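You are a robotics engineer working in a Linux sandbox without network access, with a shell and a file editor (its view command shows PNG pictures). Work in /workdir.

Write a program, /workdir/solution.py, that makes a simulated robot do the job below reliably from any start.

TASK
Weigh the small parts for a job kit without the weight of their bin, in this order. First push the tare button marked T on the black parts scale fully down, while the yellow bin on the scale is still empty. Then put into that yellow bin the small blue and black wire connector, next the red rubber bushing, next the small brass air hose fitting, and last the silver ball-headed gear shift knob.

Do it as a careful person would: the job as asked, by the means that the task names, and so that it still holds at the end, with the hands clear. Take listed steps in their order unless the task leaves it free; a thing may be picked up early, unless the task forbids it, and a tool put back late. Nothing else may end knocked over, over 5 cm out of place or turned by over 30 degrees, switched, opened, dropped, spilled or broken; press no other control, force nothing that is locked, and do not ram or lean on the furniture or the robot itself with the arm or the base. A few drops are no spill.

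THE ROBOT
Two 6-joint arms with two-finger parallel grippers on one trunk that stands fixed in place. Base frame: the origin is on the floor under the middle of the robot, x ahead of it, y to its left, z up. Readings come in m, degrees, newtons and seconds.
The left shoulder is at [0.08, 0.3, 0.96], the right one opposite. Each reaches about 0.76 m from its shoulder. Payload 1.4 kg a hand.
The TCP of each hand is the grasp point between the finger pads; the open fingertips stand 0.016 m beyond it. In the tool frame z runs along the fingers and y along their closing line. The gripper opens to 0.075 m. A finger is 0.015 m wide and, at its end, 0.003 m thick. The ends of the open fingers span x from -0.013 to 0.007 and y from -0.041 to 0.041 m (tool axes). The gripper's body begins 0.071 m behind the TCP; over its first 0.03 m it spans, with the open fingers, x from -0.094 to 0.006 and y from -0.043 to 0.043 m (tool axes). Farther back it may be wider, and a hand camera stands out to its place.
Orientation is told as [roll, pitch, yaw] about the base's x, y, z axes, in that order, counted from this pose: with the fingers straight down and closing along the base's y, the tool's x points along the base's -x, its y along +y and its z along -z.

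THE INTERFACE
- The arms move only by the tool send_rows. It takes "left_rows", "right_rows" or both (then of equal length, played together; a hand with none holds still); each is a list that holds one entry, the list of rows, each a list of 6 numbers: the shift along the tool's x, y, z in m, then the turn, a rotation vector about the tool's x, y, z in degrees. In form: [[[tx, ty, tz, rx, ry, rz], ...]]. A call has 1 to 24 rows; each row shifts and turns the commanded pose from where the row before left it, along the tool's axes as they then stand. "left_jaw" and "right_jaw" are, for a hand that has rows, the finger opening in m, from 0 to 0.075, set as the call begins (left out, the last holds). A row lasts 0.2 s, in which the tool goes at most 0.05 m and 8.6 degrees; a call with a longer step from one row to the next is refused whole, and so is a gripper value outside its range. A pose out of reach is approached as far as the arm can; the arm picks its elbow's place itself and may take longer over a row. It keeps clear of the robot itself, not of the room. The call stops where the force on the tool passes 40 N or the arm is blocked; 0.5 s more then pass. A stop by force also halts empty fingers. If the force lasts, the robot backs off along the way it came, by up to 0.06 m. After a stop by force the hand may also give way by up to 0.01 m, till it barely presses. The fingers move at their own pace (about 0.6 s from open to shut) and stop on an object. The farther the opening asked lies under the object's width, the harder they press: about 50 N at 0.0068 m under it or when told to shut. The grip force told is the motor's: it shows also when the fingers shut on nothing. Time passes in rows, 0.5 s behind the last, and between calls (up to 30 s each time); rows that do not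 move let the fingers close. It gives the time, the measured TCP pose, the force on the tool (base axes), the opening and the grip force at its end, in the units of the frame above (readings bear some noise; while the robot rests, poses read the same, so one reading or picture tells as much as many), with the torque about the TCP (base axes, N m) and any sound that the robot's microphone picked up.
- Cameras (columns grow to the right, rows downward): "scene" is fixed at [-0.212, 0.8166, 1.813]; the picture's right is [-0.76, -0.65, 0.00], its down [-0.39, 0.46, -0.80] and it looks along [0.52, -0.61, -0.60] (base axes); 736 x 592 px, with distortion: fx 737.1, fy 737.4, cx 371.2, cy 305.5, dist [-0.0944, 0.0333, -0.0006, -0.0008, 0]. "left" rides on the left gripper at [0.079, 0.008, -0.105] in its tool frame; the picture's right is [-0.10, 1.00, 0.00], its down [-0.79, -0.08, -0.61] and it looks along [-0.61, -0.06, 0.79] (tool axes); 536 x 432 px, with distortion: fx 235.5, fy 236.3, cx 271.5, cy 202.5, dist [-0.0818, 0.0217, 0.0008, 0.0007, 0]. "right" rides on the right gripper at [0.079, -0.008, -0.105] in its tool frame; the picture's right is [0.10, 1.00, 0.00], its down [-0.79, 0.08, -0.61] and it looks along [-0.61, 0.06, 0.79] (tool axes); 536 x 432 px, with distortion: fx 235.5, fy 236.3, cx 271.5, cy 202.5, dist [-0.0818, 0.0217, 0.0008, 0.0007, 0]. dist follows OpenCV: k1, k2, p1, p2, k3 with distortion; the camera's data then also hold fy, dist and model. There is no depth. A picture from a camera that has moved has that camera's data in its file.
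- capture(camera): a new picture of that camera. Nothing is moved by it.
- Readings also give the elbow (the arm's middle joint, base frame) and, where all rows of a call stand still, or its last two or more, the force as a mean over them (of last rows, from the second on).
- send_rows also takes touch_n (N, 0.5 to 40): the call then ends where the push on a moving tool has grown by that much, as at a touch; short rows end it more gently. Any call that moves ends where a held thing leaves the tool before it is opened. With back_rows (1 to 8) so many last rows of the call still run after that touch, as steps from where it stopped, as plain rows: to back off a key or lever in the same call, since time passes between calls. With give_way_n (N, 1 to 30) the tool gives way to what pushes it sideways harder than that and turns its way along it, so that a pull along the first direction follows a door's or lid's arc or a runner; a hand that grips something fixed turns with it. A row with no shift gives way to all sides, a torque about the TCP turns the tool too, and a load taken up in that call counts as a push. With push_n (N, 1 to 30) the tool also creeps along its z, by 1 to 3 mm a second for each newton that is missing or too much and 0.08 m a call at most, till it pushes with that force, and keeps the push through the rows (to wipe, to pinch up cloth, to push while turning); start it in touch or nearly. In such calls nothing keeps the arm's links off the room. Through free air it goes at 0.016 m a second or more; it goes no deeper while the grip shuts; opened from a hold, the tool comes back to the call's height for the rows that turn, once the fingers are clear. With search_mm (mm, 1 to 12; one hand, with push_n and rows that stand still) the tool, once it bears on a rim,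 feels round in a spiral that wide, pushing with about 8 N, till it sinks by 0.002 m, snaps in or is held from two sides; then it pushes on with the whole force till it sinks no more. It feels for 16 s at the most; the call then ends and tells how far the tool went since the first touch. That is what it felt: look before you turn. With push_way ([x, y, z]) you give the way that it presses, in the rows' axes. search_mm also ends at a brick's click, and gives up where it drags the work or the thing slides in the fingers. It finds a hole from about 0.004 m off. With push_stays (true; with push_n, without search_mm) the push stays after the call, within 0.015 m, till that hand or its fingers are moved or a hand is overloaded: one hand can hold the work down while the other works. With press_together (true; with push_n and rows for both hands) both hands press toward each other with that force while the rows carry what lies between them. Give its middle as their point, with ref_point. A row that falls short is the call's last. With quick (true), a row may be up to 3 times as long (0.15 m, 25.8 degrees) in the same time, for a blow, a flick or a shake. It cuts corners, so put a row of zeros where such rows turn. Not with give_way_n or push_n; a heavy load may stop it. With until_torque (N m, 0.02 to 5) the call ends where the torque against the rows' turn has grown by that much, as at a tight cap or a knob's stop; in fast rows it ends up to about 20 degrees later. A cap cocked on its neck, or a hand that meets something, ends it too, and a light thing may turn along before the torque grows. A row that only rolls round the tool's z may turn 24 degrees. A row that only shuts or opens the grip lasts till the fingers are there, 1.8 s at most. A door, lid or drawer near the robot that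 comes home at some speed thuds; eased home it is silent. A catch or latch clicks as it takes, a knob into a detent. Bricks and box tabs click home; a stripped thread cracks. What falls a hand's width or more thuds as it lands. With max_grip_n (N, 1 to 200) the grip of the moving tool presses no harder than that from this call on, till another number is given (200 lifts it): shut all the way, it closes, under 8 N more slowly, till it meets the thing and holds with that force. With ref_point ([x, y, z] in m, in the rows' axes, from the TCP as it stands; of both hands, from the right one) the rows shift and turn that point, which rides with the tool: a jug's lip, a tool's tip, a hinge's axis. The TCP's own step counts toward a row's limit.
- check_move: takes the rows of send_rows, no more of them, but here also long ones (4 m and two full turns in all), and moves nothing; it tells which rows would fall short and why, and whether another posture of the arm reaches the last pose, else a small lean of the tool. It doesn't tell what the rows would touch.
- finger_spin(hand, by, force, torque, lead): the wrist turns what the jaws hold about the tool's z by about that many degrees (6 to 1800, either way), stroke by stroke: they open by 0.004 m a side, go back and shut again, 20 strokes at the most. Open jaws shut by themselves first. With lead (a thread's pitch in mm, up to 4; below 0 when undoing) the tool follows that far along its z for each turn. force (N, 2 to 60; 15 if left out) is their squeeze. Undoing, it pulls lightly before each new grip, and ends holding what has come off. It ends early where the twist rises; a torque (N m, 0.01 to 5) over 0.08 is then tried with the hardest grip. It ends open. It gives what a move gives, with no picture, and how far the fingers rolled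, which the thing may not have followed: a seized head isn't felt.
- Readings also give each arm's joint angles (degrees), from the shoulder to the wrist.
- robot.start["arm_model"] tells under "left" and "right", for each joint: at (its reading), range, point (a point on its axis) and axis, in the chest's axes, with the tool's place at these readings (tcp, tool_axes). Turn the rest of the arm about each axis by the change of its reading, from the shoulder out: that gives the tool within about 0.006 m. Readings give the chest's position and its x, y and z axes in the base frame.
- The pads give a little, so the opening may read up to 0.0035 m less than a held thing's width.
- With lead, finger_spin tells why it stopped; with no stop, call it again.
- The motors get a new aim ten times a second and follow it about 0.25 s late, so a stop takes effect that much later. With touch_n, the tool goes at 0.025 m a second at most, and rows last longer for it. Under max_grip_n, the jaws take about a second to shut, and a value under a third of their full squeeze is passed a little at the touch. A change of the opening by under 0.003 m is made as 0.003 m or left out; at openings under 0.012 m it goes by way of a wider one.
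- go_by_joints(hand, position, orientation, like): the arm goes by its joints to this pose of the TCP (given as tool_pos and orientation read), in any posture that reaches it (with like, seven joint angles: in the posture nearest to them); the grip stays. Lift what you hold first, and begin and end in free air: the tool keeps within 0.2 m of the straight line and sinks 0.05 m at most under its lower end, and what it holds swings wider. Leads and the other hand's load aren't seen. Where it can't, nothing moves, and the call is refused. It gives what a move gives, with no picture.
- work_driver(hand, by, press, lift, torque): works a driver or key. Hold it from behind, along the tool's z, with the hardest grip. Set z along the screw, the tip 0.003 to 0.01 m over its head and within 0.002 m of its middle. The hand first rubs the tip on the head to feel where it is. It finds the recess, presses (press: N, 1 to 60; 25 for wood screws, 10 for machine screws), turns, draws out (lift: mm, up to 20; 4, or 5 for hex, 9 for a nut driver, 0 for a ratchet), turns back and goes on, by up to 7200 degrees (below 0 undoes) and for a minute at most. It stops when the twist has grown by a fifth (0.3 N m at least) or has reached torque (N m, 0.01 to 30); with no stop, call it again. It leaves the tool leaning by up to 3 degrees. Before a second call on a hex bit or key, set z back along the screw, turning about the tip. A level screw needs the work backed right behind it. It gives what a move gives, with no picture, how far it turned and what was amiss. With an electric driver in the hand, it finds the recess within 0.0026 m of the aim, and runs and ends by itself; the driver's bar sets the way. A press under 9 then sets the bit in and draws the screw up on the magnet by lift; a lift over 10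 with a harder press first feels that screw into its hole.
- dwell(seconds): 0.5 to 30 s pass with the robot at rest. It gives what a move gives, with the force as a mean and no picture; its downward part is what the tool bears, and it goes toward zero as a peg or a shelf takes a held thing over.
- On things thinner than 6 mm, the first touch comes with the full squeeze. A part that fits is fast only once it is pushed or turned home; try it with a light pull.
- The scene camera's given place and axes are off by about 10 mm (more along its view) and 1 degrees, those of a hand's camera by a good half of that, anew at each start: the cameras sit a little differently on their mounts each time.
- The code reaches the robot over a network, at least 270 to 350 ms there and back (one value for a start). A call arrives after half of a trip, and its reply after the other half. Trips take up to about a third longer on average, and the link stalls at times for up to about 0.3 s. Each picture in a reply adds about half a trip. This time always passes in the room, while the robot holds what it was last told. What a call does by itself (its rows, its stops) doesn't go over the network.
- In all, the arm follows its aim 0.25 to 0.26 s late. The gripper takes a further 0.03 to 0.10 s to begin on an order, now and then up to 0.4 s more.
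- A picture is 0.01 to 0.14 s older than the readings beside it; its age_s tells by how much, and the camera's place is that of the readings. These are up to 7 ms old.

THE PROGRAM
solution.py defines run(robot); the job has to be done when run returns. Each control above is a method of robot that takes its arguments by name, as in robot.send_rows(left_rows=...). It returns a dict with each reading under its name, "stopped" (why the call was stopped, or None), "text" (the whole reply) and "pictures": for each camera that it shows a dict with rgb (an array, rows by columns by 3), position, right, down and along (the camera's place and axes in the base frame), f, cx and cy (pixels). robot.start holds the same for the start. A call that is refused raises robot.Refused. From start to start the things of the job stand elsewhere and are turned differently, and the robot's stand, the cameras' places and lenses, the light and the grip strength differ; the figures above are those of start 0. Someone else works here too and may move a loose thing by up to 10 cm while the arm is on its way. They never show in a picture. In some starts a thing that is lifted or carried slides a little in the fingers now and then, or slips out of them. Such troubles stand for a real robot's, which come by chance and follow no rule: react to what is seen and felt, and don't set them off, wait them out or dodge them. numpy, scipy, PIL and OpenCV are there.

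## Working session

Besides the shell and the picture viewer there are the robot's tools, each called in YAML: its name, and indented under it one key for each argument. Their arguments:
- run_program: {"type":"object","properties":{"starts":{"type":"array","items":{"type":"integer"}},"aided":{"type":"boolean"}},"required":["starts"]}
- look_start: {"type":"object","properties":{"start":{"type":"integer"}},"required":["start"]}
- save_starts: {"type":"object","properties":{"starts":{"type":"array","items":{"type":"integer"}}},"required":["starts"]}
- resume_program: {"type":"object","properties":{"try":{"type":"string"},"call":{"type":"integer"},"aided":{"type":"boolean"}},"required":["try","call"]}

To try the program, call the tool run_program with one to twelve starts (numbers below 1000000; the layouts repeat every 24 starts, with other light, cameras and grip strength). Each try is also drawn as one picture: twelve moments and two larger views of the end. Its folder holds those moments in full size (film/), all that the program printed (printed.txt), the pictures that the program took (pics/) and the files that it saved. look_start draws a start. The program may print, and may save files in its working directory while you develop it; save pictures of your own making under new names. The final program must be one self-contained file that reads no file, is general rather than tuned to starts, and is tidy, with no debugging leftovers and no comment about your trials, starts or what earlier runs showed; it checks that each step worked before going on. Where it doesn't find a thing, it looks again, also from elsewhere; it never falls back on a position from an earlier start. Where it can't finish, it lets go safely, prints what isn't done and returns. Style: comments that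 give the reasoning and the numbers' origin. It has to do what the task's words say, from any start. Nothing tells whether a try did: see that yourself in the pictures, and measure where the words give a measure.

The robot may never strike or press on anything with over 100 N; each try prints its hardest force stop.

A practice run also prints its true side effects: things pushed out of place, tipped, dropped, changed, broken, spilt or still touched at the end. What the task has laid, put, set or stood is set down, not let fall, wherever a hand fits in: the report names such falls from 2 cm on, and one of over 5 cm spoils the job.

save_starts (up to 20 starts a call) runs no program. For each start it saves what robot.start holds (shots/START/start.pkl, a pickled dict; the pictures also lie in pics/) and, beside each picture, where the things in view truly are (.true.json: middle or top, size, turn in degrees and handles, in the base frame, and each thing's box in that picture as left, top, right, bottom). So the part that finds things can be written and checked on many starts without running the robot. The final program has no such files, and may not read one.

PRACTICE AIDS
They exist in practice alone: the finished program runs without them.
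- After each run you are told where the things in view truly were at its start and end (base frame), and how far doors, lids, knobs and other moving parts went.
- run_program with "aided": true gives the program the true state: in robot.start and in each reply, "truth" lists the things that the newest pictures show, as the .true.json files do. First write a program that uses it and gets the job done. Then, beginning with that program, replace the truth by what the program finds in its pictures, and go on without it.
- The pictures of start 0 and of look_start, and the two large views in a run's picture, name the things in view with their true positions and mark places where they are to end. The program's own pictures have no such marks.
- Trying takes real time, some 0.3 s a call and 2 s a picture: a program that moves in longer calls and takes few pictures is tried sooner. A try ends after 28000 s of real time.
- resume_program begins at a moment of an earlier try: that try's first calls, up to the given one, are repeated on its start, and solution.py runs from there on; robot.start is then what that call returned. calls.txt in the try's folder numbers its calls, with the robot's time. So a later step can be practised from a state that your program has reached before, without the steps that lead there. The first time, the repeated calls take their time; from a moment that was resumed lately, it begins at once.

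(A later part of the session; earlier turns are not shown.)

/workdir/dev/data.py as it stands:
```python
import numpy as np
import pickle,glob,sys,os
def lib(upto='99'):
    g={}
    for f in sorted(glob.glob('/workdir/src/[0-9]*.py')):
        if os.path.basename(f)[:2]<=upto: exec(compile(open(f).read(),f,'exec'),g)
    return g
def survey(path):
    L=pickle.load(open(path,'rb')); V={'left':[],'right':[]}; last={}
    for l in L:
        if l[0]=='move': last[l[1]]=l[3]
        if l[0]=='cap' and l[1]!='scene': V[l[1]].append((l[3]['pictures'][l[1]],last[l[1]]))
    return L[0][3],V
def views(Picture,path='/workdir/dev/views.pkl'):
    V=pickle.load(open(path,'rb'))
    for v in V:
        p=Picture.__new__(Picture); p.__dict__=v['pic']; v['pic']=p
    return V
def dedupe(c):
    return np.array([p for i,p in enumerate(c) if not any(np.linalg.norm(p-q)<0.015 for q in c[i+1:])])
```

```bash
cd /workdir; cat src/60_planning.py
```

```text
# ------------------------------------------------------------------- planning

# Poses are ranked by a price: a sum of penalties, each scaled so that a price
# of 1 stands for a flaw that is still harmless.

# The camera's housing reaches 0.016 to 0.018 m from the lens, and is taken as a ball.
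CAMERA_HOUSING = 0.018 * unit(np.delete(grid(*[[-1, 0, 1]] * 3), 13, 0))
# A ledge that has stopped the hand is taken to leave room up to here.
UNDER_LEDGE = BENCH + 0.08


class Terrain:
    """Height map of the bench, the scale, the bin and the given parts, with the
    area that is known to be clear: from the robot up to the given spots, and
    short of the ledges, each given by the x and y of its near edge."""

    CELL, CORNER, SHAPE = 0.002, np.array([-0.2, -1.0]), (700, 1000)

    def __init__(self, bin_frame, parts, clear_spots, ledges):
        self.bin_frame, self.parts = bin_frame, list(parts)
        self.clear_spots, self.ledges, self.swollen = clear_spots, ledges, {}
        self.height = np.full(self.SHAPE, BENCH, np.float32)
        x, y = grid(np.arange(*SCALE_X, 0.001), np.arange(-0.1, 0.1, 0.001)).T
        inset = np.minimum(BIN_HALF_WIDTH - abs(x), BIN_HALF_LENGTH - abs(y))
        z = np.select([inset > BIN_WALL, inset > 0, abs(y) < SCALE_Y[1]],
                      [BIN_WALL, rim_height(y), 0], -1)
        self.add(out_of(bin_frame, np.c_[x, y, z]))
        for kind, frame in self.parts:
            for piece in kind.pieces:
                # Lines between all pairs of its points fill a convex piece.
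                pairs = out_of(frame, piece)
                self.add(np.linspace(pairs[:, None], pairs[None], 9).reshape(-1, 3))

    def without(self, kind):
        return Terrain(self.bin_frame, [part for part in self.parts if part[0] is not kind],
                       self.clear_spots, self.ledges)

    @cached_property
    def beyond(self):
        """Each cell's distance from the clear area. There is a hand's width beside
        a part, and more toward the robot, but things may overhang just past it."""
        edge = out_of(self.bin_frame, [SCALE_X[0] - 0.01, 0, 0])[0]
        spots = np.r_[self.clear_spots, out_of(self.bin_frame, BIN_CORNERS)][:, :2]
        depth = spots[:, :1] - edge
        corners = np.concatenate([spots + way for sign in (-1, 1) for way in (
            [0, sign * 0.05], depth * [-1, sign * 0.35] + [0, sign * 0.05])])
        unknown = np.ones(self.SHAPE, np.uint8)
        unknown[:round((edge - self.CORNER[0]) / self.CELL)] = 0
        cv2.fillConvexPoly(unknown, cv2.convexHull(
            np.rint((corners - self.CORNER)[:, ::-1] / self.CELL).astype(np.int32)), 0)
        return cv2.distanceTransform(unknown, cv2.DIST_L2, 5).reshape(-1) * self.CELL

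    def trespass(self, points):
        """How far the points (last axis but one) reach out of the clear area. Down
        on the bench it is 2 cm wider, as the parts themselves take that room."""
        x, y, z = np.moveaxis(points, -1, 0)
        out = self.beyond.take(self.cells(points), mode="clip") - np.clip(BENCH + 0.06 - z, 0, 0.02)
        for edge, middle in self.ledges:
            out = np.maximum(out, (x - edge) * (z > UNDER_LEDGE) * (abs(y - middle) < 0.1))
        return np.clip(out, 0, None).max(-1)

    def cells(self, points):
        cell = np.rint((points[..., :2] - self.CORNER) / self.CELL).astype(np.int32)
        return cell[..., 0] * self.SHAPE[1] + cell[..., 1]

    def add(self, points):
        np.maximum.at(self.height.reshape(-1), self.cells(points), points[:, 2])

    def sunk(self, points, margin):
        """How far the deepest point (last axis but one) lies under the top of
        anything within the margin beside it."""
        if margin not in self.swollen:
            size = 2 * round(margin / self.CELL) + 1
            disc = cv2.getStructuringElement(cv2.MORPH_ELLIPSE, (size, size))
            self.swollen[margin] = cv2.dilate(self.height, disc).reshape(-1)
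        tops = self.swollen[margin].take(self.cells(points), mode="clip")
        return (tops - points[..., 2]).max(-1)


def hand_points(opening, lens):
    """Points on fingers, gripper body, camera and its stalk, in tool axes; close
    enough together that a wall with its margins cannot pass between them."""
    levels = np.r_[0.016, 0.013, np.arange(0.010, -0.072, -0.008)]
    shell = block((-0.094, 0.007), (-0.048, 0.048), (-0.10, -0.071))
    on_edge = ((shell == shell.min(0)) | (shell == shell.max(0))).sum(1) >= 2
    stalk = np.linspace([0, 0, -0.115], lens + [0.008, 0, -0.008], 10)
    return np.concatenate([finger_points(opening, sign, levels, 3) for sign in (-1, 1)]
                          + [shell[on_edge], stalk, lens + CAMERA_HOUSING]).astype(np.float32)


class Attitudes:
    """A fan of hand orientations for working near one place.

    The arm reaches the bench only with the fingers leaning outward, by up to 60
    degrees, and the camera then hangs under the hand; so every grasp and every
    release is found by search. Each orientation is held both as it will be read
    (for the reach) and as it will truly be (for everything else).
    """

    def __init__(self, pose_filter, place, headings, tilts, rolls):
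        self.chain = pose_filter.chain
        outward = place - self.chain.root
        bearing = np.degrees(np.arctan2(outward[1], outward[0]))
        self.angles = grid(headings, tilts, rolls)
        self.veer, self.tilt, self.roll = self.angles.T
        angles = self.angles + [bearing, 0, 0]
        read = np.tile(pose(np.eye(3), place), (len(angles), 1, 1))
        read[:, :3, :3] = (Rotation.from_euler("ZY", angles[:, :2] * [1, -1], degrees=True)
                           * Rotation.from_matrix(FINGERS_DOWN)
                           * Rotation.from_euler("Z", angles[:, 2:], degrees=True)).as_matrix()
        twist = pose_filter.effects(read) @ pose_filter.state
        self.read, self.shift = read[:, :3, :3], twist[:, :3]
        self.true = Rotation.from_rotvec(twist[:, 3:]).as_matrix() @ self.read

    def room(self, index, tcp):
        return self.chain.room(self.read[index], tcp - self.shift[index])

    def points(self, index, tcp, local):
        return (local @ self.true[index].swapaxes(-1, -2).astype(np.float32)
                + tcp[..., None, :].astype(np.float32))


def room_price(room):
    """Near a joint's limit there is little left for the last corrections."""
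    return np.where(room < 4, np.inf, np.clip(18 - room, 0, None) / 20)


# With a slide, the part is only to be drawn that way along the bench.
Grasp = namedtuple("Grasp", "price tool grip opening slide", defaults=(None,))


def plan_grasps(hand, kind, frame, terrain, failed, shaky_price):
    """Collision-free grasps of a part, cheapest first and unlike each other.
    Those turned much like one of the failed ones cost more."""
    fan = Attitudes(hand.filter, out_of(frame, kind.middle), np.arange(-72, 73, 4),
                    np.arange(6, 69, 2), np.arange(-96, 97, 8))
    closing = fan.true[:, :, 1]
    slant = np.degrees(np.arcsin(abs(closing[:, 2])))
    found, ceiling = [], np.inf
    for grip in kind.grips:
        skew = np.zeros(len(slant))
        if grip.along is not None:
            skew = np.degrees(np.arccos(np.minimum(abs(closing @ frame[:3, :3] @ grip.along), 1)))
        if grip.around is not None:
            skew = np.degrees(np.arcsin(abs(closing @ frame[:3, :3] @ grip.around)))
        base = (grip.price + (skew / 14) ** 2 + (slant / 16) ** 2 + (fan.veer / 60) ** 2
                + (fan.tilt / 70) ** 2 + np.where((skew < 20) & (slant < 25), 0, LAST_RESORT))
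        # 12 mm of air on either side of the part, or 6 mm where it is tight; the
        # part sits on the pads' middle line, at the TCP or nearer the tips.
        for (air, air_price), (seat, seat_price) in product(
                [(0.012, 0), (0.006, 0.8)],
                [((-0.004, 0, 0.001), 0), ((-0.003, 0, 0.006), 0.2), ((0, 0, 0.010), 0.7)]):
            index = np.flatnonzero((skew < 30) & (slant < 40) & (base < ceiling))
            opening = min(grip.width + 2 * air, FULLY_OPEN)
            tcp = out_of(frame, grip.point) - fan.true[index] @ seat
            near = fan.room(index, tcp) > 4
            tried, tcp = index[near], tcp[near]
            points = fan.points(tried, tcp, hand_points(opening, hand.lens))
            # The hand keeps 2.5 mm over what is under it; up to 4 mm of that
            # may be won by gripping higher.
            rise = np.clip(terrain.sunk(points, 0.002) + 0.0025, 0, None)
            tcp = tcp + rise[:, None] * UP
            tight = terrain.sunk(points, 0.006) > rise + 0.002
            inset = (PAD_CORNER - (seat - rise[:, None] * fan.true[tried, 2])[:, ::2]).min(1)
            price = (base[tried] + air_price + seat_price + rise / 0.004 + 0.5 * tight
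                     + shaky_price * (inset < kind.inset) + 3 * room_price(fan.room(tried, tcp))
                     + (terrain.trespass(points) / 0.005) ** 2)
            found += [Grasp(price[k], pose(fan.true[tried[k]], tcp[k]), grip, opening)
                      for k in np.argsort(price + 1e3 * (rise > 0.004))[:400]
                      if rise[k] <= 0.004 and price[k] < ceiling]
            # A better release seldom makes up for more than this.
            ceiling = min((grasp.price + 3 for grasp in found), default=np.inf)
    chosen = []
    for grasp in sorted(found, key=lambda grasp: grasp.price):
        if len(chosen) == 30 or grasp.price > ceiling:
            break
        # Unlike: turned by some 15 degrees or shifted by 4 mm.
        if all(np.abs((grasp.tool - other.tool)[:3] / [0.25, 0.25, 0.25, 0.004]).max() > 1
               for other in chosen):
            chosen.append(grasp)
    for k, grasp in enumerate(chosen):
        turns = [np.linalg.norm(twist_between(grasp.tool, other.tool)[3:]) for other in failed]
        chosen[k] = grasp._replace(price=grasp.price + 2 * np.sum(np.less(turns, 0.35)))
    return sorted(chosen, key=lambda grasp: grasp.price)


Release = namedtuple("Release", "price tool fall angles")
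# The jaws open by this much to let go; more would only need room in the bin.
LET_GO = 0.012
# A part is never let go from higher; a fall of 5 cm would spoil the job.
GREATEST_FALL = 0.045


class ReleasePlanner:
    """Where and how one hand can let a part go low inside the bin: anywhere in
    coarse steps, or in fine ones near an earlier answer."""

    def __init__(self, hand, terrain, width, near=None):
        self.terrain = terrain
        middle = out_of(terrain.bin_frame, [0, 0, 0.025])
        if near is None:
            spots = out_of(terrain.bin_frame, grid(
                np.arange(-0.04, 0.041, 0.008), np.arange(-0.075, 0.076, 0.01), [0.025]))
            angles = np.arange(-48, 49, 12), np.arange(8, 73, 4), np.arange(-108, 109, 12)
        else:
            steps = np.arange(-3, 4)
            spots = [*near.tool[:2, 3], middle[2]] + grid(0.002 * steps, 0.002 * steps, [0])
            angles = near.angles[:, None] + np.outer([3, 1, 3], steps)
        self.fan = fan = Attitudes(hand.filter, middle, *angles)
        shape = hand_points(width + LET_GO, hand.lens)
        rows = []
        for k in range(len(fan.true)):
            tcp = spots[fan.room(k, spots - 0.01 * UP) > 4]
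            # The camera alone rules out most, and is quickly tested.
            tcp = tcp[terrain.sunk(fan.points(k, tcp, hand.lens + CAMERA_HOUSING), 0.004) < 0.035]
            points = fan.points(k, tcp, shape)
            lowest = tcp[:, 2] + terrain.sunk(points, 0.004) + 0.003
            roomy = tcp[:, 2] + terrain.sunk(points, 0.010) + 0.003
            rows.append(np.c_[np.full(len(tcp), k), tcp[:, :2], lowest, roomy][
                lowest < BIN_FLOOR + 0.06])
        rows = np.concatenate(rows)
        self.index, self.tcp, self.roomy = rows[:, 0].astype(int), rows[:, 1:4], rows[:, 4]

    def best(self, kind, grip, held):
        """The cheapest release of a part whose pose in the tool frame is held."""
        if len(self.index) == 0:
            return None
        points = self.fan.points(self.index, self.tcp, out_of(held, kind.body).astype(np.float32))
        rise = np.clip(self.terrain.sunk(points, 0.006) + 0.001, 0, None)
        tcp = self.tcp + rise[:, None] * UP
        turned = self.fan.true[self.index]
        centre = into(self.terrain.bin_frame, tcp + turned @ out_of(held, kind.middle))
        fall = centre[:, 2] - BIN_WALL - kind.low_middle
        allowed = fall < GREATEST_FALL - 0.005
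        for twist in {-grip.twist, 0, grip.twist}:
            body = (kind.body - grip.point) @ turn(np.radians(twist) * Z_AXIS) + grip.point
            spread = into(self.terrain.bin_frame, self.fan.points(
                self.index, self.tcp, out_of(held, body[ConvexHull(body).vertices])))
            allowed &= np.all(abs(spread[..., :2]) + 0.006 < BIN_CORNERS[:, :2].max(0), (1, 2))
        tight = (np.clip(self.roomy - tcp[:, 2], 0, 0.01)
                 + np.clip(self.terrain.sunk(points, 0.012) - rise, 0, 0.01))
        # A fall of 2 cm is no longer setting down, hence the steep rise toward it.
        # Lying too far to the front takes room from the parts that follow.
        ahead = centre[:, 1] - kind.spot
        price = ((np.clip(fall, 0, None) / 0.011) ** 2 + tight / 0.012
                 + np.maximum(ahead / 0.025, -ahead / 0.08) + abs(centre[:, 0]) / 0.1
                 + (self.fan.veer[self.index] / 60) ** 2 + (self.fan.roll[self.index] / 150) ** 2
                 + room_price(self.fan.room(self.index, tcp)) + np.where(allowed, 0, np.inf))
        k = price.argmin()
        if price[k] == np.inf:
            return None
        return Release(price[k], pose(turned[k], tcp[k]), fall[k], self.fan.angles[self.index[k]])


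def plan_release(hand, kind, held, terrain, grip):
    """The best release for a part in the hand, or None."""
    release = None
    for _ in range(3):
        release = ReleasePlanner(hand, terrain, grip.width, release).best(kind, grip, held)
        if release is None:
            break
    return release


def plan_transfer(hand, kind, frame, terrain, failed):
    """The grasp that is cheapest together with the release it allows, or None."""
    emptied, planners = terrain.without(kind), {}
    best, least = None, np.inf
    for grasp in plan_grasps(hand, kind, frame, terrain, failed, LAST_RESORT):
        if grasp.price >= least:
            break
        grip = grasp.grip
        if grip.width not in planners:
            planners[grip.width] = ReleasePlanner(hand, emptied, grip.width)
        release = planners[grip.width].best(kind, grip, np.linalg.inv(grasp.tool) @ frame)
        if release and grasp.price + release.price < least:
            least = grasp.price + release.price
            best = grasp._replace(price=least)
    return best


def plan_slide(hand, kind, frame, terrain, failed):
    """A grasp for drawing a part 7 cm toward the arm, priced as the transfer from
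    there plus 2 for the extra handling, or None. Far out on the bench only the
    fingertips reach a part, which is hold enough to slide it but not to lift it."""
    way = 0.07 * unit((hand.chain.root - frame[:3, 3]) * [1, 1, 0])
    emptied, body = terrain.without(kind), out_of(frame, kind.body)
    # It has to lie on the bench, and to end well short of the edge.
    if body[:, 2].min() > BENCH + 0.01 or not at_hand(terrain.bin_frame, body + 1.5 * way).all():
        return None
    for grasp in plan_grasps(hand, kind, frame, terrain, failed, 0):
        points = np.r_[body, out_of(grasp.tool, hand_points(grasp.grip.width, hand.lens))]
        sunk = emptied.sunk(points + np.linspace(0, way, 15)[:, None], 0.002)
        if sunk.max() < max(sunk[0], 0) + 0.004 and sunk[-1] < 0.004:
            transfer = plan_transfer(hand, kind, shifted(frame, way), emptied, [])
            return transfer and grasp._replace(price=transfer.price + 2, slide=way)
    return None


def plan_press(hand, button, terrain):
    """The most upright pose with the shut fingertips on the button, or None."""
    fan = Attitudes(hand.filter, button, np.arange(-24, 25, 8), np.arange(10, 61, 3),
                    np.arange(-48, 49, 12))
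    index = np.arange(len(fan.true))
    tcp = button - fan.true @ FINGERTIP
    shape = hand_points(0, hand.lens)
    behind_tips = fan.points(index, tcp, shape[shape[:, 2] < -0.01])
    price = (fan.tilt / 30 + (fan.veer / 30) ** 2 + (fan.roll / 40) ** 2
             + room_price(fan.room(index, tcp))
             + np.where(terrain.sunk(behind_tips, 0.012) < -0.008, 0, np.inf))
    k = price.argmin()
    return pose(fan.true[k], tcp[k]) if price[k] < np.inf else None


def plan_view(hand, targets, terrain):
    """The pose from which the hand's camera sees most of the target points."""
    centre = targets.mean(0)
    fan = Attitudes(hand.filter, centre, np.arange(-30, 31, 15), np.arange(20, 61, 10),
                    np.arange(-100, 101, 25))
    places = centre + grid(np.arange(-0.24, 0.03, 0.03), np.arange(-0.18, 0.19, 0.03),
                           [0.12, 0.15, 0.18, 0.21])
    shape = hand_points(FULLY_OPEN, hand.lens)[::4]
    best, least = None, np.inf
    for k, axes in enumerate(fan.true):
        tcp = places[fan.room(k, places) > 10]
        points = fan.points(k, tcp, shape)
        tcp = tcp[(terrain.sunk(points, 0.02) < -0.025) & (terrain.trespass(points) < 0.005)]
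        eyes = (tcp + axes @ hand.lens)[:, None]
        seen = hand.blank.shows(hand.blank.pixels((targets - eyes) @ axes @ hand.mount[:3, :3]), 15)
        seen &= ~behind_bin(terrain.bin_frame, eyes, targets)
        # Among equals, the steeper and the less twisted view is taken.
        price = (unit(centre - eyes[:, 0])[:, 2] / 4 - seen.mean(1)
                 + (fan.roll[k] / 400) ** 2 + (fan.veer[k] / 200) ** 2)
        if len(price) and price.min() < least:
            best, least = pose(axes, tcp[price.argmin()]), price.min()
    return best
```

```bash
cd /workdir; cat src/70_hand.py src/80_job.py
```

```text
# -------------------------------------------------------------------- a hand

# In free air the tool trails its command by less than this, so no more is made
# up for. Staying still higher above it means that the hand bears on something.
MOST_LAG = np.r_[[0.015] * 3, np.radians([2.0] * 3)]
RESTING_LAG = 0.02
# The thinnest place that is gripped is 8 mm wide, and may read 3.5 mm less.
THINNEST_HOLD = 0.003


class Interrupted(Exception):
    """A step went wrong; the caller backs off, looks and tries again."""


class Blocked(Interrupted):
    """The hand has come to rest on something on its way down."""


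class Hand:
    """One arm with its gripper and camera."""

    def __init__(self, robot, side):
        self.robot, self.side, self.reply = robot, side, robot.start
        self.sign = 1 if side == "left" else -1
        self.chain = Chain(robot.start, side)
        self.command = self.read
        # The first picture stands for the camera when a view is planned.
        self.blank = Picture(robot.start["pictures"][side])
        self.told = np.linalg.inv(self.read) @ self.blank.frame
        self.blank.hidden = hand_silhouette(self.blank, self.told, FULLY_OPEN)
        self.balance = white_balance(self.blank.rgb)
        self.mount, self.filter, self.terrain = self.told, None, None
        self.cargo = np.zeros((0, 3))  # points of the held part, in tool axes
        self.last_held_at = None

    @property
    def read(self):
        turned = Rotation.from_euler("xyz", self.reply[self.side + "_orientation"], degrees=True)
        return pose(turned.as_matrix() @ FINGERS_DOWN, self.reply[self.side + "_tool_pos"])

    @property
    def true(self):
        return self.filter.true(self.read)

    @property
    def opening(self):
        return self.reply[self.side + "_width"]

    @property
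    def lens(self):
        return self.mount[:3, 3]

    @property
    def holding(self):
        return len(self.cargo) > 0

    def lookout(self, inward):
        """A read pose high over the bench's edge, turned toward the other hand by
        so many degrees, from which the camera sees this side of the bench."""
        bearing = -self.sign * inward
        place = self.chain.root + turn([0, 0, np.radians(bearing)]) @ [0.36, 0, 0]
        return pose(hand_axes(bearing, 33, 0), [*place[:2], BENCH + 0.2])

    def send(self, rows, jaw=None, **options):
        if jaw is not None:
            options[self.side + "_jaw"] = float(np.clip(jaw, 0, FULLY_OPEN))
        try:
            self.reply = self.robot.send_rows(**{self.side + "_rows": [rows]}, **options)
        except self.robot.Refused as refusal:
            self.command = self.read
            raise Interrupted(refusal) from refusal
        trouble = self.reply["stopped"] or ""
        if self.holding:
            self.last_held_at = self.true
            # The robot tells of a loss before the jaws have had time to close.
            if self.opening < THINNEST_HOLD or "left the tool" in trouble:
                self.cargo, trouble = self.cargo[:0], "the part has slipped out"
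        if trouble:
            self.command = self.read
            raise Interrupted(trouble)

    def set_jaws(self, opening, **options):
        self.send([[0.0] * 6], opening, **options)

    def follow(self, path, pace=0.03, jaw=None):
        """Command the poses one after the other; pace is in metres per row."""
        rows = []
        for goal in path:
            twist = twist_between(self.command, goal)
            # The hand sways when a nearly straight elbow moves briskly, so a row
            # changes its bend by a twelfth at most.
            bends = [max(self.chain.angles(tool)[2], 8) for tool in (self.command, goal)]
            count = 1 + int(max(np.linalg.norm(twist[:3]) / pace, 12 * np.ptp(np.log(bends)),
                                np.degrees(np.linalg.norm(twist[3:])) / 7))
            for _ in range(count):
                to_tool = self.command[:3, :3].T / count
                rows.append([*(to_tool @ twist[:3]).tolist(),
                             *np.degrees(to_tool @ twist[3:]).tolist()])
                self.command = nudged(self.command, twist / count)
        for first in range(0, len(rows), 24):
            self.send(rows[first:first + 24], jaw)

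    def snapshot(self):
        """A picture whose pose rests on the readings alone, and those readings."""
        picture = Picture(self.robot.capture(camera=self.side)["pictures"][self.side])
        picture.rgb = cv2.transform(picture.rgb, self.balance)
        read = picture.frame @ np.linalg.inv(self.told)
        picture.frame = read @ self.mount
        picture.hidden = hand_silhouette(picture, self.mount, self.opening)
        cargo = picture.pixels(into(self.mount, self.cargo)).round().astype(np.int32)
        if self.holding:
            cv2.fillConvexPoly(picture.hidden, cv2.convexHull(cargo), 1)
        return picture, read

    def calibrate(self):
        """Rise from below the bench's top and find how the camera really sits, by
        the outline of the fingers against the wall."""
        self.follow([pose(FINGERS_DOWN, [0.3, 0.3 * self.sign, 1.0])], 0.04, FULLY_OPEN)
        best = 0.5
        for heading in (0, -20, 20):
            self.follow([pose(hand_axes(heading * self.sign, 62, 0),
                              [0.4, 0.3 * self.sign, 1.22])], 0.04)
            mount, share = fit_mount(self.told, [(self.snapshot()[0], self.opening)])
            if share > best:
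                self.mount, best = mount, share
            if share > 0.8:
                break

    def look(self):
        """A picture with its true pose; the bin in it, if any, corrects the filter."""
        picture, read = self.snapshot()
        self.filter.correct(picture, read, self.mount)
        return picture

    def outline(self, tool, opening=0.0):
        """True places of points on the hand and its load, for a read pose."""
        shape = np.r_[hand_points(max(opening, self.opening), self.lens), self.cargo]
        return out_of(self.filter.true(tool), shape)

    def drawn_in(self, tool, allowed):
        """A read pose, drawn toward the arm's root by what it trespasses too much."""
        excess = np.clip(self.terrain.trespass(self.outline(tool)) - allowed, 0, 0.06)
        return shifted(tool, -excess * unit((tool[:3, 3] - self.chain.root) * [1, 1, 0]))

    def raised(self, tool, height):
        """A read pose, lifted so that the fingertips stay clear of any overhang."""
        return self.drawn_in(self.chain.lifted(tool, height),
                             self.terrain.trespass(self.outline(tool)))

    def travel(self, goal, terrain, hover=0.0, jaw=None):
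        """Go by the joints to at least hover above a read pose, with 2 cm or more to
        spare beside and under the hand. Tells how high above it the hand has come."""
        self.terrain = terrain
        first, last = self.chain.angles(self.command), self.chain.angles(goal)
        count = 2 + int(abs(last - first).max() / 2.5)
        allowed = np.linspace(terrain.trespass(self.outline(self.command)),
                              terrain.trespass(self.outline(goal)), count)
        steps = [self.drawn_in(self.chain.forward(angles), limit)
                 for angles, limit in zip(np.linspace(first, last, count), allowed)]
        need = terrain.sunk(np.array([self.outline(step, jaw or 0) for step in steps]), 0.02)
        # The soft arm dips as it sets off, so an empty hand starts higher; a part
        # is carried low, so that it would not fall far.
        need += np.linspace(0.02 if self.holding else 0.04, 0.02, count)
        need[-1] = max(need[-1], hover)
        # One hump: the hand rises early and comes down late.
        need = ndimage.maximum_filter1d(np.clip(need, 0, None), 7, mode="nearest")
        heights = np.minimum(np.maximum.accumulate(need), np.maximum.accumulate(need[::-1])[::-1])
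        path = [self.raised(step, height) for step, height in zip(steps, heights)]
        if heights[0] > 0.005:
            self.follow(path[:1], 0.015)
        self.follow(path[2:-1:2] + path[-1:], jaw=jaw)
        return heights[-1]

    def lower(self, goal, height):
        """Come down to a height above a true pose. The soft joints trail their
        command by up to a centimetre, but steadily while the way stays the same,
        so the present lag is added."""
        lag = np.clip(twist_between(self.read, self.command), -MOST_LAG, MOST_LAG)
        self.follow([nudged(self.raised(self.filter.to_read(goal), height), lag)], 0.01)
        if self.read[2, 3] - self.command[2, 3] > RESTING_LAG:
            raise Blocked("the hand has come to rest on something")

    def rise(self, height):
        self.follow([self.raised(self.command, height)], 0.015)

    def let_go(self, opening):
        """Open the jaws so far and rise clear of what they held."""
        self.cargo = self.cargo[:0]
        self.set_jaws(opening)
        self.rise(0.05)

# -------------------------------------------------------------------- the job

class GivenUp(Exception):
    """A step has failed in every way that there is to do it."""


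# A sighting may match this much less than a sure one and still be worth a look.
DOUBTFUL = 0.17
# Two sightings this close together are of the same thing, not moved since.
SAME_PLACE = 0.015
# "0 g" is 28 mm wide on the display, and each further digit adds 9 mm.
ZERO_WIDTH = 0.0325
# Pictures of one reading differ by up to 0.2, of two readings by 0.75 or more.
NEW_READING = 0.45
# What is added to the match of a sighting in the bin, on the plate or on the
# bench, by what the scale tells. In the bin's yellow light all parts match less.
NOT_YET_MOVED = {BIN_FLOOR: -np.inf, PLATE: -0.1, BENCH: 0.0}
ON_THE_SCALE = {BIN_FLOOR: 0.12, PLATE: -0.1, BENCH: -0.3}
OFF_THE_SCALE = {BIN_FLOOR: -0.25, PLATE: -0.2, BENCH: 0.0}
ANYWHERE = {BIN_FLOOR: 0.0, PLATE: -0.1, BENCH: 0.0}
# Holds parts of a few dozen grams with much to spare, and only dents the rubber.
GRIP_FORCE = 30
# Setting down in the far end of the bin may leave a fall of up to 3 cm itself,
# so a part that slips from no higher is not taken up again.
HARMLESS_FALL = 0.03
# In the bin's frame: its floor, the display with the button, and the strip that
# it hides from the robot.
BIN_TARGETS = grid(np.linspace(-0.04, 0.04, 5), np.linspace(-0.075, 0.075, 7), [0.012])
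PANEL_TARGETS = grid([-0.12, -0.09], np.linspace(-0.07, 0.04, 5), [0.003])
BEHIND_TARGETS = grid([0.07, 0.10, 0.13], np.linspace(-0.12, 0.12, 7), [0.0])


def apart(kind, first, second):
    return np.linalg.norm(out_of(first, kind.pivot) - out_of(second, kind.pivot))


class Job:
    """The steps of the job and what is known of the bench meanwhile."""

    def __init__(self, robot):
        self.hands = [Hand(robot, side) for side in ("left", "right")]
        self.bin_frame = None
        self.places = {}  # kind: its frame where it was last known to be
        self.pictures = {}  # kind: the picture that showed it there
        self.failures = []  # (kind, frame) where a grasp came to nothing
        self.odds = NOT_YET_MOVED  # for the part whose turn it is
        self.panel = None  # the display without that part
        self.clear_spots = np.zeros((0, 3))  # where parts have surely lain
        self.ledges = []  # where something has been felt to overhang

    def terrain(self):
        return Terrain(self.bin_frame, self.places.items(), self.clear_spots, self.ledges)

    def nearest_first(self, spot):
        return sorted(self.hands, key=lambda hand: np.linalg.norm(hand.chain.root - spot))

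    def park(self, hand):
        if np.abs(hand.command - hand.lookout(0)).max() > 0.01:
            hand.travel(hand.lookout(0), self.terrain(), jaw=FULLY_OPEN)

    def move(self, hand, goal, hover=0.0, jaw=None):
        """Travel to a read pose, once the other hand is out of the way."""
        self.park(self.hands[hand is self.hands[0]])
        return hand.travel(goal, self.terrain(), hover, jaw)

    # ---- looking

    def get_ready(self):
        for hand in self.hands:
            hand.calibrate()
        self.survey()

    def survey(self):
        """Locate the bin and take a first look at the parts that are not in it."""
        shots, old_frame = [], self.bin_frame
        for inwards in ([22, 0], [35, 10, 0]):
            for hand, inward in product(self.hands, inwards):
                hand.follow([hand.lookout(inward)])
                shots.append((hand, *hand.snapshot()))
            new_frame = locate_bin(shots)
            if new_frame is not None:
                break
        else:
            raise GivenUp("the yellow bin was not found")
        # If the bin has been moved, its contents have gone with it.
        self.places = {kind: new_frame @ np.linalg.inv(old_frame) @ frame
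                       for kind, frame in self.places.items() if self.lies_in_bin(kind)}
        self.bin_frame, self.pictures, self.odds = new_frame, {}, NOT_YET_MOVED
        for hand in self.hands:
            hand.filter, hand.terrain = PoseFilter(hand.chain, self.bin_frame), self.terrain()
        for hand, picture, read in shots:
            hand.filter.correct(picture, read, hand.mount)
        # The knob goes first, since its stem may mirror the colour of brass.
        for kind in (KNOB, CONNECTOR, BUSHING, FITTING):
            if kind not in self.places:
                self.seek(kind, [picture for _, picture, _ in shots], enough=np.inf)

    def look_from(self, hand, goal):
        """A list with the picture from a read pose; empty if the way is barred."""
        try:
            self.move(hand, goal, jaw=FULLY_OPEN)
        except Interrupted:
            self.withdraw()
            return []
        return [hand.look()]

    def view(self, hand, targets):
        """A list with a picture of the target points from close by, if there is one."""
        tool = plan_view(hand, targets, self.terrain())
        return [] if tool is None else self.look_from(hand, hand.filter.to_read(tool))

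    def view_scale(self, hand):
        """The same for the bin's floor with the display. If the bin is not where it
        was, it is sought anew."""
        targets = np.r_[BIN_TARGETS, PANEL_TARGETS]
        for each in self.hands:
            each.filter.doubt_bin()
        pictures = self.view(hand, out_of(self.bin_frame, targets))
        if pictures and pictures[0].lacks_bin:
            self.withdraw()
            self.survey()
            pictures = self.view(hand, out_of(self.bin_frame, targets))
        return pictures

    def views(self, *regions):
        """Pictures, each taken only when asked for: of each region by the nearer
        hand, then from the lookouts, then of each region by the other hand."""
        for targets in regions:
            yield from self.view(self.nearest_first(targets.mean(0))[0], targets)
        for hand, inward in product(self.hands, [22, 0]):
            yield from self.look_from(hand, hand.lookout(inward))
        for targets in regions:
            yield from self.view(self.nearest_first(targets.mean(0))[1], targets)

    def credit(self, kind, sighting):
        """By how much a sighting is better than sure, given what else is known."""
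        spot = out_of(sighting.frame, kind.pivot)
        level = float(support(self.bin_frame, spot))
        if not at_hand(self.bin_frame, spot):
            return -np.inf
        gone = apart(kind, sighting.frame, self.places[kind]) if kind in self.places else np.nan
        # A part that has left the hand may slide or roll some way, but seldom far.
        expected = gone < (0.04 if level == BIN_FLOOR else SAME_PLACE)
        astray = gone > 0.12 and kind not in self.pictures
        taken = any(np.linalg.norm(out_of(frame, other.body) - spot, axis=1).min() < 0.01
                    for other, frame in self.places.items() if other is not kind)
        failures = sum(other is kind and apart(kind, sighting.frame, frame) < SAME_PLACE
                       for other, frame in self.failures)
        return (sighting.match - kind.sure + self.odds[level] + DOUBTFUL * expected
                - 0.15 * astray - 0.2 * taken - 0.08 * failures)

    def seek(self, kind, pictures, enough=0.0, doubt=DOUBTFUL):
        """Go through pictures until one shows the part well enough, and note the
        best sighting. Tells whether there was any worth noting."""
        best, most = None, -doubt
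        for picture in pictures:
            for sighting in find_part(kind, picture, self.bin_frame):
                credit = self.credit(kind, sighting)
                if credit > most:
                    best, most = (sighting.frame, picture), credit
            if most >= enough:
                break
        if best is not None:
            self.places[kind], self.pictures[kind] = best
            if most >= 0:
                spot = out_of(best[0], kind.pivot)
                elsewhere = np.linalg.norm(self.clear_spots - spot, axis=1) > SAME_PLACE
                self.clear_spots = np.r_[self.clear_spots[elsewhere], [spot]]
        return best is not None

    def search(self, kind, pictures=(), doubt=DOUBTFUL):
        """Seek a part in these pictures, where it was last known to be, and everywhere."""
        regions = [out_of(self.bin_frame, targets) for targets in (BIN_TARGETS, BEHIND_TARGETS)]
        if kind in self.places:
            steps = max(0.04, abs(kind.body - kind.pivot).max()) * np.arange(-1, 2)
            regions.insert(0, out_of(self.places[kind], kind.pivot) + grid(steps, steps, [0]))
        return self.seek(kind, chain(pictures, self.views(*regions)), doubt=doubt)

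    def locate(self, kind):
        """Find a part's pose from two pictures, the second one from close by."""
        for _ in range(3):
            frame, picture = self.places.get(kind), self.pictures.get(kind)
            # Failing all else, even a faint likeness is worth a closer look.
            if not (self.search(kind) or self.search(kind, doubt=2 * DOUBTFUL)):
                raise GivenUp(f"the {kind.name} was not found")
            if picture is None or apart(kind, frame, self.places[kind]) > SAME_PLACE:
                continue
            # A picture that cuts the part off would favour a pose that it shows whole.
            if picture.shows(picture.project(out_of(self.places[kind], kind.body))).all():
                self.places[kind] = fit_part(
                    kind, [picture, self.pictures[kind]],
                    out_of(self.places[kind], kind.pivot), self.bin_frame).frame
            return

    def read_panel(self, pictures=()):
        """The scale's button and display, from these pictures or else from new
        ones; None if they cannot be made out."""
        for picture in chain(pictures, self.views(out_of(self.bin_frame, PANEL_TARGETS))):
            panel = read_scale(picture, self.bin_frame)
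            if panel is not None and panel.legible:
                return panel
        return None

    # ---- taring

    def press(self, hand, depth):
        """Aim the shut fingertips at a point so deep below the top of the button."""
        planned = button = self.panel.button
        tool = plan_press(hand, button, self.terrain())
        if tool is None:
            raise Interrupted("the button is out of reach")
        self.move(hand, hand.filter.to_read(tool), 0.06, jaw=0.0)
        for height in (0.035, 0.015):
            picture = hand.look()
            panel = read_scale(picture, self.bin_frame)
            if panel is not None:
                tool, button = shifted(tool, panel.button - button), panel.button
            if np.linalg.norm(button - planned) > SAME_PLACE or picture.lacks_bin:
                raise Interrupted("the button is no longer where it was seen")
            hand.lower(tool, height)
        hand.lower(tool, 0.006)
        hand.follow([shifted(hand.command, -(0.006 + depth) * UP)], 0.004)

    def tare(self):
        """Push T down to its stop, until the display shows zero."""
        self.panel = self.read_panel()
        # The arm yields 1 mm for each 0.45 N, so aiming 18 mm below the button
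        # presses with some 8 N; its stroke is only 2 mm.
        for rank, depth in [(0, 0.018), (0, 0.03), (1, 0.03), (0, 0.05)]:
            if self.panel is None:
                raise GivenUp("the scale's display and T button were not found")
            hand = self.nearest_first(self.panel.button)[rank]
            with suppress(Interrupted):
                self.press(hand, depth)
            hand.rise(0.05 + depth)
            picture = hand.look()
            self.panel = self.read_panel(self.view_scale(hand) if picture.lacks_bin else [picture])
            if self.panel is not None and self.panel.text_width < ZERO_WIDTH:
                return
        raise GivenUp("the display does not go to zero")

    # ---- moving a part

    def choose_grasp(self, kind, failed):
        """The hand and the grasp for a part, or two Nones. A slide and the farther
        hand are thought of only while there is no good way; a good one costs 3 to 9."""
        frame, plans = self.places[kind], []
        for hand, plan in product(self.nearest_first(frame[:3, 3]), [plan_transfer, plan_slide]):
            grasp = plan(hand, kind, frame, self.terrain(), failed)
            if grasp is not None:
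                plans.append((hand, grasp))
                if grasp.price < 9:
                    break
        return min(plans, key=lambda plan: plan[1].price, default=(None, None))

    def grip(self, hand, kind, grasp, wary):
        """Close the jaws on a part, and tell its pose in the tool frame. The hand's
        slanting view on the way may be poor, so it calls the grasp off only if wary."""
        planned = frame = self.places[kind]
        tool = grasp.tool
        self.move(hand, hand.filter.to_read(tool), 0.06, jaw=grasp.opening)
        for height in (0.06, 0.025):
            hand.lower(tool, height)
            picture, spot = hand.look(), out_of(frame, kind.pivot)
            if (picture.shows(picture.project(spot[None]))[0]
                    and not behind_bin(self.bin_frame, picture.frame[:3, 3], spot)):
                match, seen = aim_at(kind, picture, frame, self.bin_frame)
                if match > kind.sure - 0.3 and apart(kind, seen, planned) < 0.01:
                    frame, tool = seen, shifted(grasp.tool, seen[:3, 3] - planned[:3, 3])
                elif wary:
                    raise Interrupted("the part is no longer where it was seen")
        for height in (0.008, 0):
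            hand.lower(tool, height)
        hand.set_jaws(0, max_grip_n=GRIP_FORCE)
        if hand.opening < THINNEST_HOLD:
            self.failures.append((kind, frame))
            raise Interrupted("the jaws shut on nothing")
        held = np.linalg.inv(hand.true) @ frame
        hand.cargo, hand.last_held_at = out_of(held, kind.body), hand.true
        return held

    def note_ledge(self, hand):
        """If the hand has been stopped farther out than the bin, something overhangs
        there; how far is not known, so the next try stays 18 mm short of this one."""
        x, y, z = hand.outline(hand.read).T
        front = np.where(z > UNDER_LEDGE, x, 0).argmax()
        if x[front] - 0.018 > out_of(self.bin_frame, BIN_CORNERS)[:, 0].max():
            self.ledges.append((x[front] - 0.018, y[front]))

    def slide(self, hand, kind, grasp):
        """Draw a gripped part nearer, barely off the bench so that it cannot fall."""
        taken_at = hand.true
        with suppress(Interrupted):
            for share, height in [(0.3, 0.004), (0.6, 0.004), (0.9, 0.002), (1, 0), (1, 0)]:
                hand.lower(shifted(taken_at, share * grasp.slide), height)
        gone = twist_between(taken_at, hand.last_held_at)[:3] * [1, 1, 0]
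        self.places[kind] = shifted(self.places[kind], gone)
        del self.pictures[kind]
        hand.let_go(grasp.opening)

    def set_down(self, hand, tool, width, fall=0.0):
        """Carry the held part to a true pose of the tool, from which it has so far
        left to fall, and let go there."""
        hand.rise(0.04)
        height = self.move(hand, hand.filter.to_read(tool), 0.04)
        if hand.look().lacks_bin and in_bin(self.bin_frame, tool[:3, 3]):
            raise Interrupted("the bin is no longer where it was seen")
        # Coming to rest a little early is no harm: the part then lies on another.
        with suppress(Interrupted):
            for share in (0.8, 0.5, 0.2, 0):
                hand.lower(tool, share * height)
        short = (hand.true - tool)[:3, 3]
        if not hand.holding or np.linalg.norm(short) > 0.02 or fall + short[2] > GREATEST_FALL:
            raise Interrupted("the part has not arrived")
        hand.let_go(width + LET_GO)

    def carry(self, hand, kind, held, grip):
        """Take a gripped part to the bin, or failing that back, and note where it
        should now lie. Tells from what height it slipped out, else 0."""
        taken_at, width = hand.true, max(grip.width, hand.opening)
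        del self.places[kind], self.pictures[kind]
        release = plan_release(hand, kind, held, self.terrain(), grip._replace(width=width))
        if release is not None:
            with suppress(Interrupted):
                self.set_down(hand, release.tool, width, release.fall)
                self.places[kind] = shifted(release.tool @ held, -release.fall * UP)
                return 0.0
        if hand.holding:
            with suppress(Interrupted):
                self.set_down(hand, taken_at, width)
        x, y, z = spot = out_of(hand.last_held_at @ held, kind.pivot)
        level = support(self.bin_frame, spot)
        self.places[kind] = resting(kind, kind.rests[0], x, y, 0, level)
        hand.let_go(hand.opening + LET_GO * hand.holding)
        return z - level - kind.low_middle

    def trace(self, hand, kind):
        """Find where a part has ended, with the scale as a witness. Gives the panel."""
        pictures = self.view_scale(hand)
        panel = self.read_panel(pictures)
        self.odds = ANYWHERE
        if panel is not None and self.panel is not None:
            changed = text_change(self.panel, panel) > NEW_READING
            self.odds = ON_THE_SCALE if changed else OFF_THE_SCALE
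        # A part that weighs but does not show lies under the others.
        if not self.search(kind, pictures) and self.odds is not ON_THE_SCALE:
            raise GivenUp(f"the {kind.name} has been lost")
        return panel

    def lies_in_bin(self, kind):
        return kind in self.places and in_bin(self.bin_frame, out_of(self.places[kind], kind.pivot))

    def put_in(self, kind):
        """Set a part down in the bin, and see that it lies there. One that has
        fallen in is taken up again and set down, if the hand can get at it."""
        self.odds, failed, fall, panel = NOT_YET_MOVED, [], 0.0, None
        for _ in range(10):
            self.locate(kind)
            hand, grasp = self.choose_grasp(kind, failed)
            if self.lies_in_bin(kind) and (grasp is None or len(failed) > 1):
                break
            if grasp is None:
                # What no hand can get at may well be something else.
                self.failures += 2 * [(kind, self.places[kind])]
                continue
            try:
                held = self.grip(hand, kind, grasp, wary=len(failed) % 2 == 0)
            except Interrupted as trouble:
                failed.append(grasp)
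                if isinstance(trouble, Blocked):
                    self.note_ledge(hand)
                hand.let_go(grasp.opening)
                continue
            if grasp.slide is not None:
                self.slide(hand, kind, grasp)
                continue
            fall = self.carry(hand, kind, held, grasp.grip)
            panel = self.trace(hand, kind)
            if self.lies_in_bin(kind) and (fall < HARMLESS_FALL or kind not in self.pictures):
                break
            failed = failed + [grasp] if fall < HARMLESS_FALL else []
        if not self.lies_in_bin(kind):
            raise GivenUp(f"the {kind.name} could not be gripped and carried")
        if fall >= HARMLESS_FALL:
            print(f"The {kind.name} slipped and fell into the bin; it was not set down again.")
        self.panel = panel

    def withdraw(self):
        """Leave both hands open and clear of everything."""
        for hand in self.hands:
            if hand.filter is not None:
                with suppress(Interrupted):
                    self.park(hand)


def run(robot):
    job = Job(robot)
    steps = [("finding the bin", job.get_ready), ("taring the scale", job.tare)]
    steps += [(f"putting the {kind.name} in", partial(job.put_in, kind)) for kind in JOB_ORDER]
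    try:
        while steps:
            steps[0][1]()
            del steps[0]
    except (GivenUp, Interrupted) as reason:
        print(f"Stopped, because {reason}. Not done: {', '.join(name for name, _ in steps)}.")
    job.withdraw()
```

```bash
cd /workdir; rm -rf src_before_floor; cp -r src src_before_floor; cat dev/q1.py; cat dev/q2.py; cat dev/spy.py; cat dev/sum.sh
```

```text
# seat of the ball for every logged knob grasp
from data import *; globals().update(lib('70'))
import re,types
st=pickle.load(open('../shots/0/start.pkl','rb'))
def hand(q):
    h=Hand(types.SimpleNamespace(start=st),q['side']); h.mount=q['mount']; h.filter=PoseFilter(h.chain,q['bin']); h.filter.state=q['state']; return h
K={k.name:k for k in JOB_ORDER}
def terrain(q): return Terrain(q['bin'],[(K[n],f) for n,f in q['parts']],q['clear'],[])
def plans(pats,kind='shift knob'):
    for pat in pats:
        for d in sorted(glob.glob('../runs/'+pat)):
            if not os.path.exists(d+'/plans.pkl'): continue
            for q in pickle.load(open(d+'/plans.pkl','rb')) or []:
                if q['kind']==kind: q['run']=d[8:]; yield q
if __name__=='__main__':
    seen=set()
    for q in plans(sys.argv[1:]):
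        if q['run'] in seen or q['side']!='left': continue
        seen.add(q['run']); b=into(q['bin'],out_of(q['frame'],KNOB.pivot))
        if b[0]<0.0: continue
        g=plan_transfer(hand(q),KNOB,q['frame'],terrain(q),[])
        print(q['run'],'binx %.3f'%q['bin'][0,3],(b*1000).round(),g and ('%.1f'%g.price,(into(g.tool,out_of(q['frame'],KNOB.pivot))*1000).round(1)),'SLIP' if 'slipped' in open('../runs/'+q['run']+'/out.txt').read() else '',flush=True)
from q1 import *
import time
def seat(g,k,F): return (into(g.tool,out_of(F,k.grips[0].point))*1000).round(1)[::2]
seen=set()
for kind in sys.argv[1].split(','):
  k=[o for o in JOB_ORDER if kind in o.name][0]
  for q in plans(sys.argv[2:],k.name):
    key=kind,int(q['run'].split('start')[1])%24
    if key in seen: continue
    seen.add(key); b=into(q['bin'],out_of(q['frame'],k.pivot)); h=hand(q); T=terrain(q)
    g=plan_transfer(h,k,q['frame'],T,[]); s=None
    if not g or g.price>=9: s=plan_slide(h,k,q['frame'],T,[])
    print(key,'binx %.3f'%q['bin'][0,3],(b*1000).round()[:2],g and ('%.1f'%g.price,seat(g,k,q['frame'])),s and ('SLIDE %.1f'%s.price,seat(s,k,q['frame'])),flush=True)

# ---- dev logging
import pickle,time,traceback
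NAMES=dict(zip([k.name for k in JOB_ORDER],['wire connector','sway bar bushing','air fitting','shift knob']))
LOG=[]; TRUTH={}; _out=open('out.txt','w'); NOW={}
def log(*a): _out.write(' '.join(map(str,a))+'\n'); _out.flush()
def mm(v): return (np.asarray(v)*1000).round().astype(int).tolist()
class Spy:
    def __init__(s,r): s.r=r; s.start=r.start; s.Refused=r.Refused; TRUTH.update({t['name']:t for t in r.start.get('truth',[])})
    def send_rows(s,**k):
        o=s.r.send_rows(**k); NOW['t']=o['clock']
        if o['stopped'] or 'sound' in o['text'].lower(): log('   !! %.0f'%o['clock'],o['stopped'],[l for l in o['text'].split('\n') if 'sound' in l.lower()])
        return o
    def capture(s,**k):
        o=s.r.capture(**k); TRUTH.update({t['name']:t for t in o.get('truth',[])}); return o
def tpos(k,B):
    t=TRUTH.get(NAMES[k.name]); b=TRUTH.get('parts bin')
    if not t: return ''
    TB=flat_pose(*b['centre'][:2],PLATE,np.radians(b['yaw']-180))
    return 'truth %s yaw %d tilt %d'%(mm(into(TB,t['centre'])),t['yaw'],t['tilt'])
def desc(h,T):
    z=T[:3,2]; hd=np.degrees(np.arctan2(z[1],z[0])); tl=np.degrees(np.arccos(-z[2])); rl=np.degrees(turn_vector(hand_axes(hd,tl,0).T@T[:3,:3])[2])
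    R=h.filter.to_read(T); return '%s h%d t%d r%d room%d'%(h.side,hd,tl,rl,h.chain.room(R[:3,:3],R[:3,3]))
def pdesc(k,F,B): return '%s yaw %d tilt %d'%(mm(into(B,out_of(F,k.middle))),np.degrees(np.arctan2(F[1,0],F[0,0])),np.degrees(np.arccos(np.clip(F[2,2],-1,1))))
def keep(h,p,B):
    import sys
    f=sys._getframe(3); tag=f.f_code.co_name+' '+NOW.get('kind','')
    d=dict(p.__dict__); d['rgb']=cv2.imencode('.png',p.rgb)[1]; d['hidden']=cv2.imencode('.png',p.hidden)[1]; p.index=len(LOG)
    LOG.append(dict(tag=tag,side=h.side,pic=d,truth=dict(TRUTH),bin=B,mount=h.mount,opening=h.opening,cargo=h.cargo,state=h.filter.state.copy(),read=h.read)); log('   look',len(LOG)-1,h.side,tag,'nobin' if p.lacks_bin else '')
def wrap(owner,name):
    def deco(f):
        old=getattr(owner,name) if owner else globals()[name]
        def new(*a,**k): return f(old,*a,**k)
        setattr(owner,name,new) if owner else globals().__setitem__(name,new)
    return deco
@wrap(Hand,'look')
def _(old,h):
    p=old(h); keep(h,p,h.filter.bin_frame); return p
@wrap(Hand,'lower')
def _(old,h,G,z):
    try: old(h,G,z)
    finally:
        e=twist_between(h.read,h.raised(h.filter.to_read(G),z)); l=twist_between(h.read,h.command)
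        if z==0 or l[2]<-0.014: log('   lower',round(z,3),'err',mm(e[:3]),np.degrees(e[3:]).round().astype(int).tolist(),'lag',mm(l[:3]))
@wrap(Hand,'follow')
def _(old,h,path,*a,**k):
    if h.filter is not None:
        B=h.filter.bin_frame; sh=hand_points(max(h.opening,k.get('jaw') or 0),h.lens); P=np.concatenate([into(B,out_of(h.filter.true(T),sh)) for T in path])+[0,0,PLATE]
        def box(lo,hi): return np.linalg.norm(np.clip(np.maximum(lo-P,P-hi),0,None),axis=1).min()
        d=dict(rest=min(box([.09,.1,1.028],[.16,.18,1.038]),box([.09,.37,1.028],[.16,.45,1.038])),bottle=np.hypot(np.clip(np.hypot(P[:,0]+.021,P[:,1]-.473)-.037,0,None),np.clip(P[:,2]-1.155,0,None)).min(),compr=box([-.04,-.41,.9],[.18,-.30,1.037]))
        for n,v in d.items():
            if v<.015: log('   NEAR',n,mm(v))
    old(h,path,*a,**k)
@wrap(None,'fit_mount')
def _(old,*a):
    r=old(*a); log('mount %.2f'%r[1]); return r
@wrap(None,'locate_bin')
def _(old,shots):
    r=old(shots); NOW['shots']=shots; log('bin',r is not None and (mm(r[:2,3]),round(np.degrees(turn_vector(r[:3,:3])[2]),1)),TRUTH.get('parts bin',{}).get('centre')); return r
@wrap(Job,'credit')
def _(old,j,k,s):
    if 'shots' in NOW:
        for h,p,r in NOW.pop('shots'): keep(h,p,j.bin_frame)
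    c=old(j,k,s)
    if c>-0.17: log('     %s match %.2f credit %.2f'%(k.name[-7:],s.match,c),pdesc(k,s.frame,j.bin_frame))
    return c
@wrap(Job,'seek')
def _(old,j,k,*a,**kw):
    r=old(j,k,*a,**kw); log('  seek',k.name,r and pdesc(k,j.places[k],j.bin_frame),r and 'pic %d'%j.pictures[k].index,tpos(k,j.bin_frame)); return r
@wrap(Job,'locate')
def _(old,j,k):
    NOW['kind']=k.name.split()[1]; log('LOCATE',k.name,'clock',NOW.get('t')); old(j,k); log('  located',pdesc(k,j.places[k],j.bin_frame),tpos(k,j.bin_frame))
@wrap(None,'plan_transfer')
def _(old,h,k,*a):
    t=time.process_time(); g=old(h,k,*a); log('  plan',g and 'price %.1f w%d open%d %s'%(g.price,g.grip.width*1000,g.opening*1000,desc(h,g.tool)),'cpu %.0f'%(time.process_time()-t))
    NOW.setdefault('plans',[]).append(dict(side=h.side,kind=k.name,frame=a[0],parts=[(o.name,f) for o,f in a[1].parts],clear=a[1].clear_spots,state=h.filter.state.copy(),mount=h.mount,bin=h.filter.bin_frame)); return g
@wrap(None,'plan_slide')
def _(old,h,k,*a):
    g=old(h,k,*a); log('  slideplan',g and 'price %.1f %s'%(g.price,desc(h,g.tool))); return g
@wrap(Job,'slide')
def _(old,j,h,k,g):
    old(j,h,k,g); log('  SLID to',pdesc(k,j.places[k],j.bin_frame))
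@wrap(None,'aim_at')
def _(old,k,p,F,B):
    r=old(k,p,F,B); log('   aim %.2f'%r.match,mm(r.frame[:3,3]-F[:3,3])); return r
@wrap(None,'read_scale')
def _(old,p,B):
    r=old(p,B); log('   panel',r and (mm(into(B,r.button)),mm(r.text_width),bool(r.legible))); return r
@wrap(Job,'press')
def _(old,j,h,d):
    old(j,h,d); log('  pressed',h.side,mm(out_of(h.true,FINGERTIP)-j.panel.button),h.reply[h.side+'_ft_force'])
@wrap(Job,'grip')
def _(old,j,h,k,g,wary):
    try: r=old(j,h,k,g,wary)
    except Interrupted as e: log('  GRIP FAILED',e); raise
    log('  gripped',h.opening,h.reply[h.side+'_finger_force'],'seat',mm(out_of(r,k.pivot))); NOW['held']=k,r; return r
@wrap(Job,'set_down')
def _(old,j,h,T,*w):
    k,held=NOW['held']; log('  set down',desc(h,T),pdesc(k,T@held,j.bin_frame),'fall',mm(out_of(T@held,k.middle)[2]-BIN_FLOOR-k.low_middle))
    try: old(j,h,T,*w)
    except Interrupted as e: log('  CARRY FAILED',e,'at',pdesc(k,h.true@held,j.bin_frame)); raise
@wrap(None,'text_change')
def _(old,a,b):
    r=old(a,b); log('   change %.2f'%r); return r
_run=run
def run(robot):
    try: _run(Spy(robot))
    except Exception: log(traceback.format_exc()); raise
    finally:
        log('END',NOW.get('t'),'bin',TRUTH.get('parts bin',{}).get('centre'),TRUTH.get('parts bin',{}).get('yaw')); pickle.dump(LOG,open('log.pkl','wb')); pickle.dump(NOW.get('plans'),open('plans.pkl','wb'))
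#!/bin/bash
cd /workdir; for d in runs/$1_*; do echo "== $d $(grep -h "SLID\|NEAR\|!!\|FAILED\|nobin\|Trace" $d/out.txt | grep -v "grip .* nobin" | cut -c1-70 | uniq | tr -s ' \n' ' ' | cut -c1-400) presses $(grep -c pressed $d/out.txt) falls $(grep 'set down' $d/out.txt | awk '{print $NF}' | tr '\n' ' ') $(tail -1 $d/out.txt)"; cat $d/printed.txt; done
```

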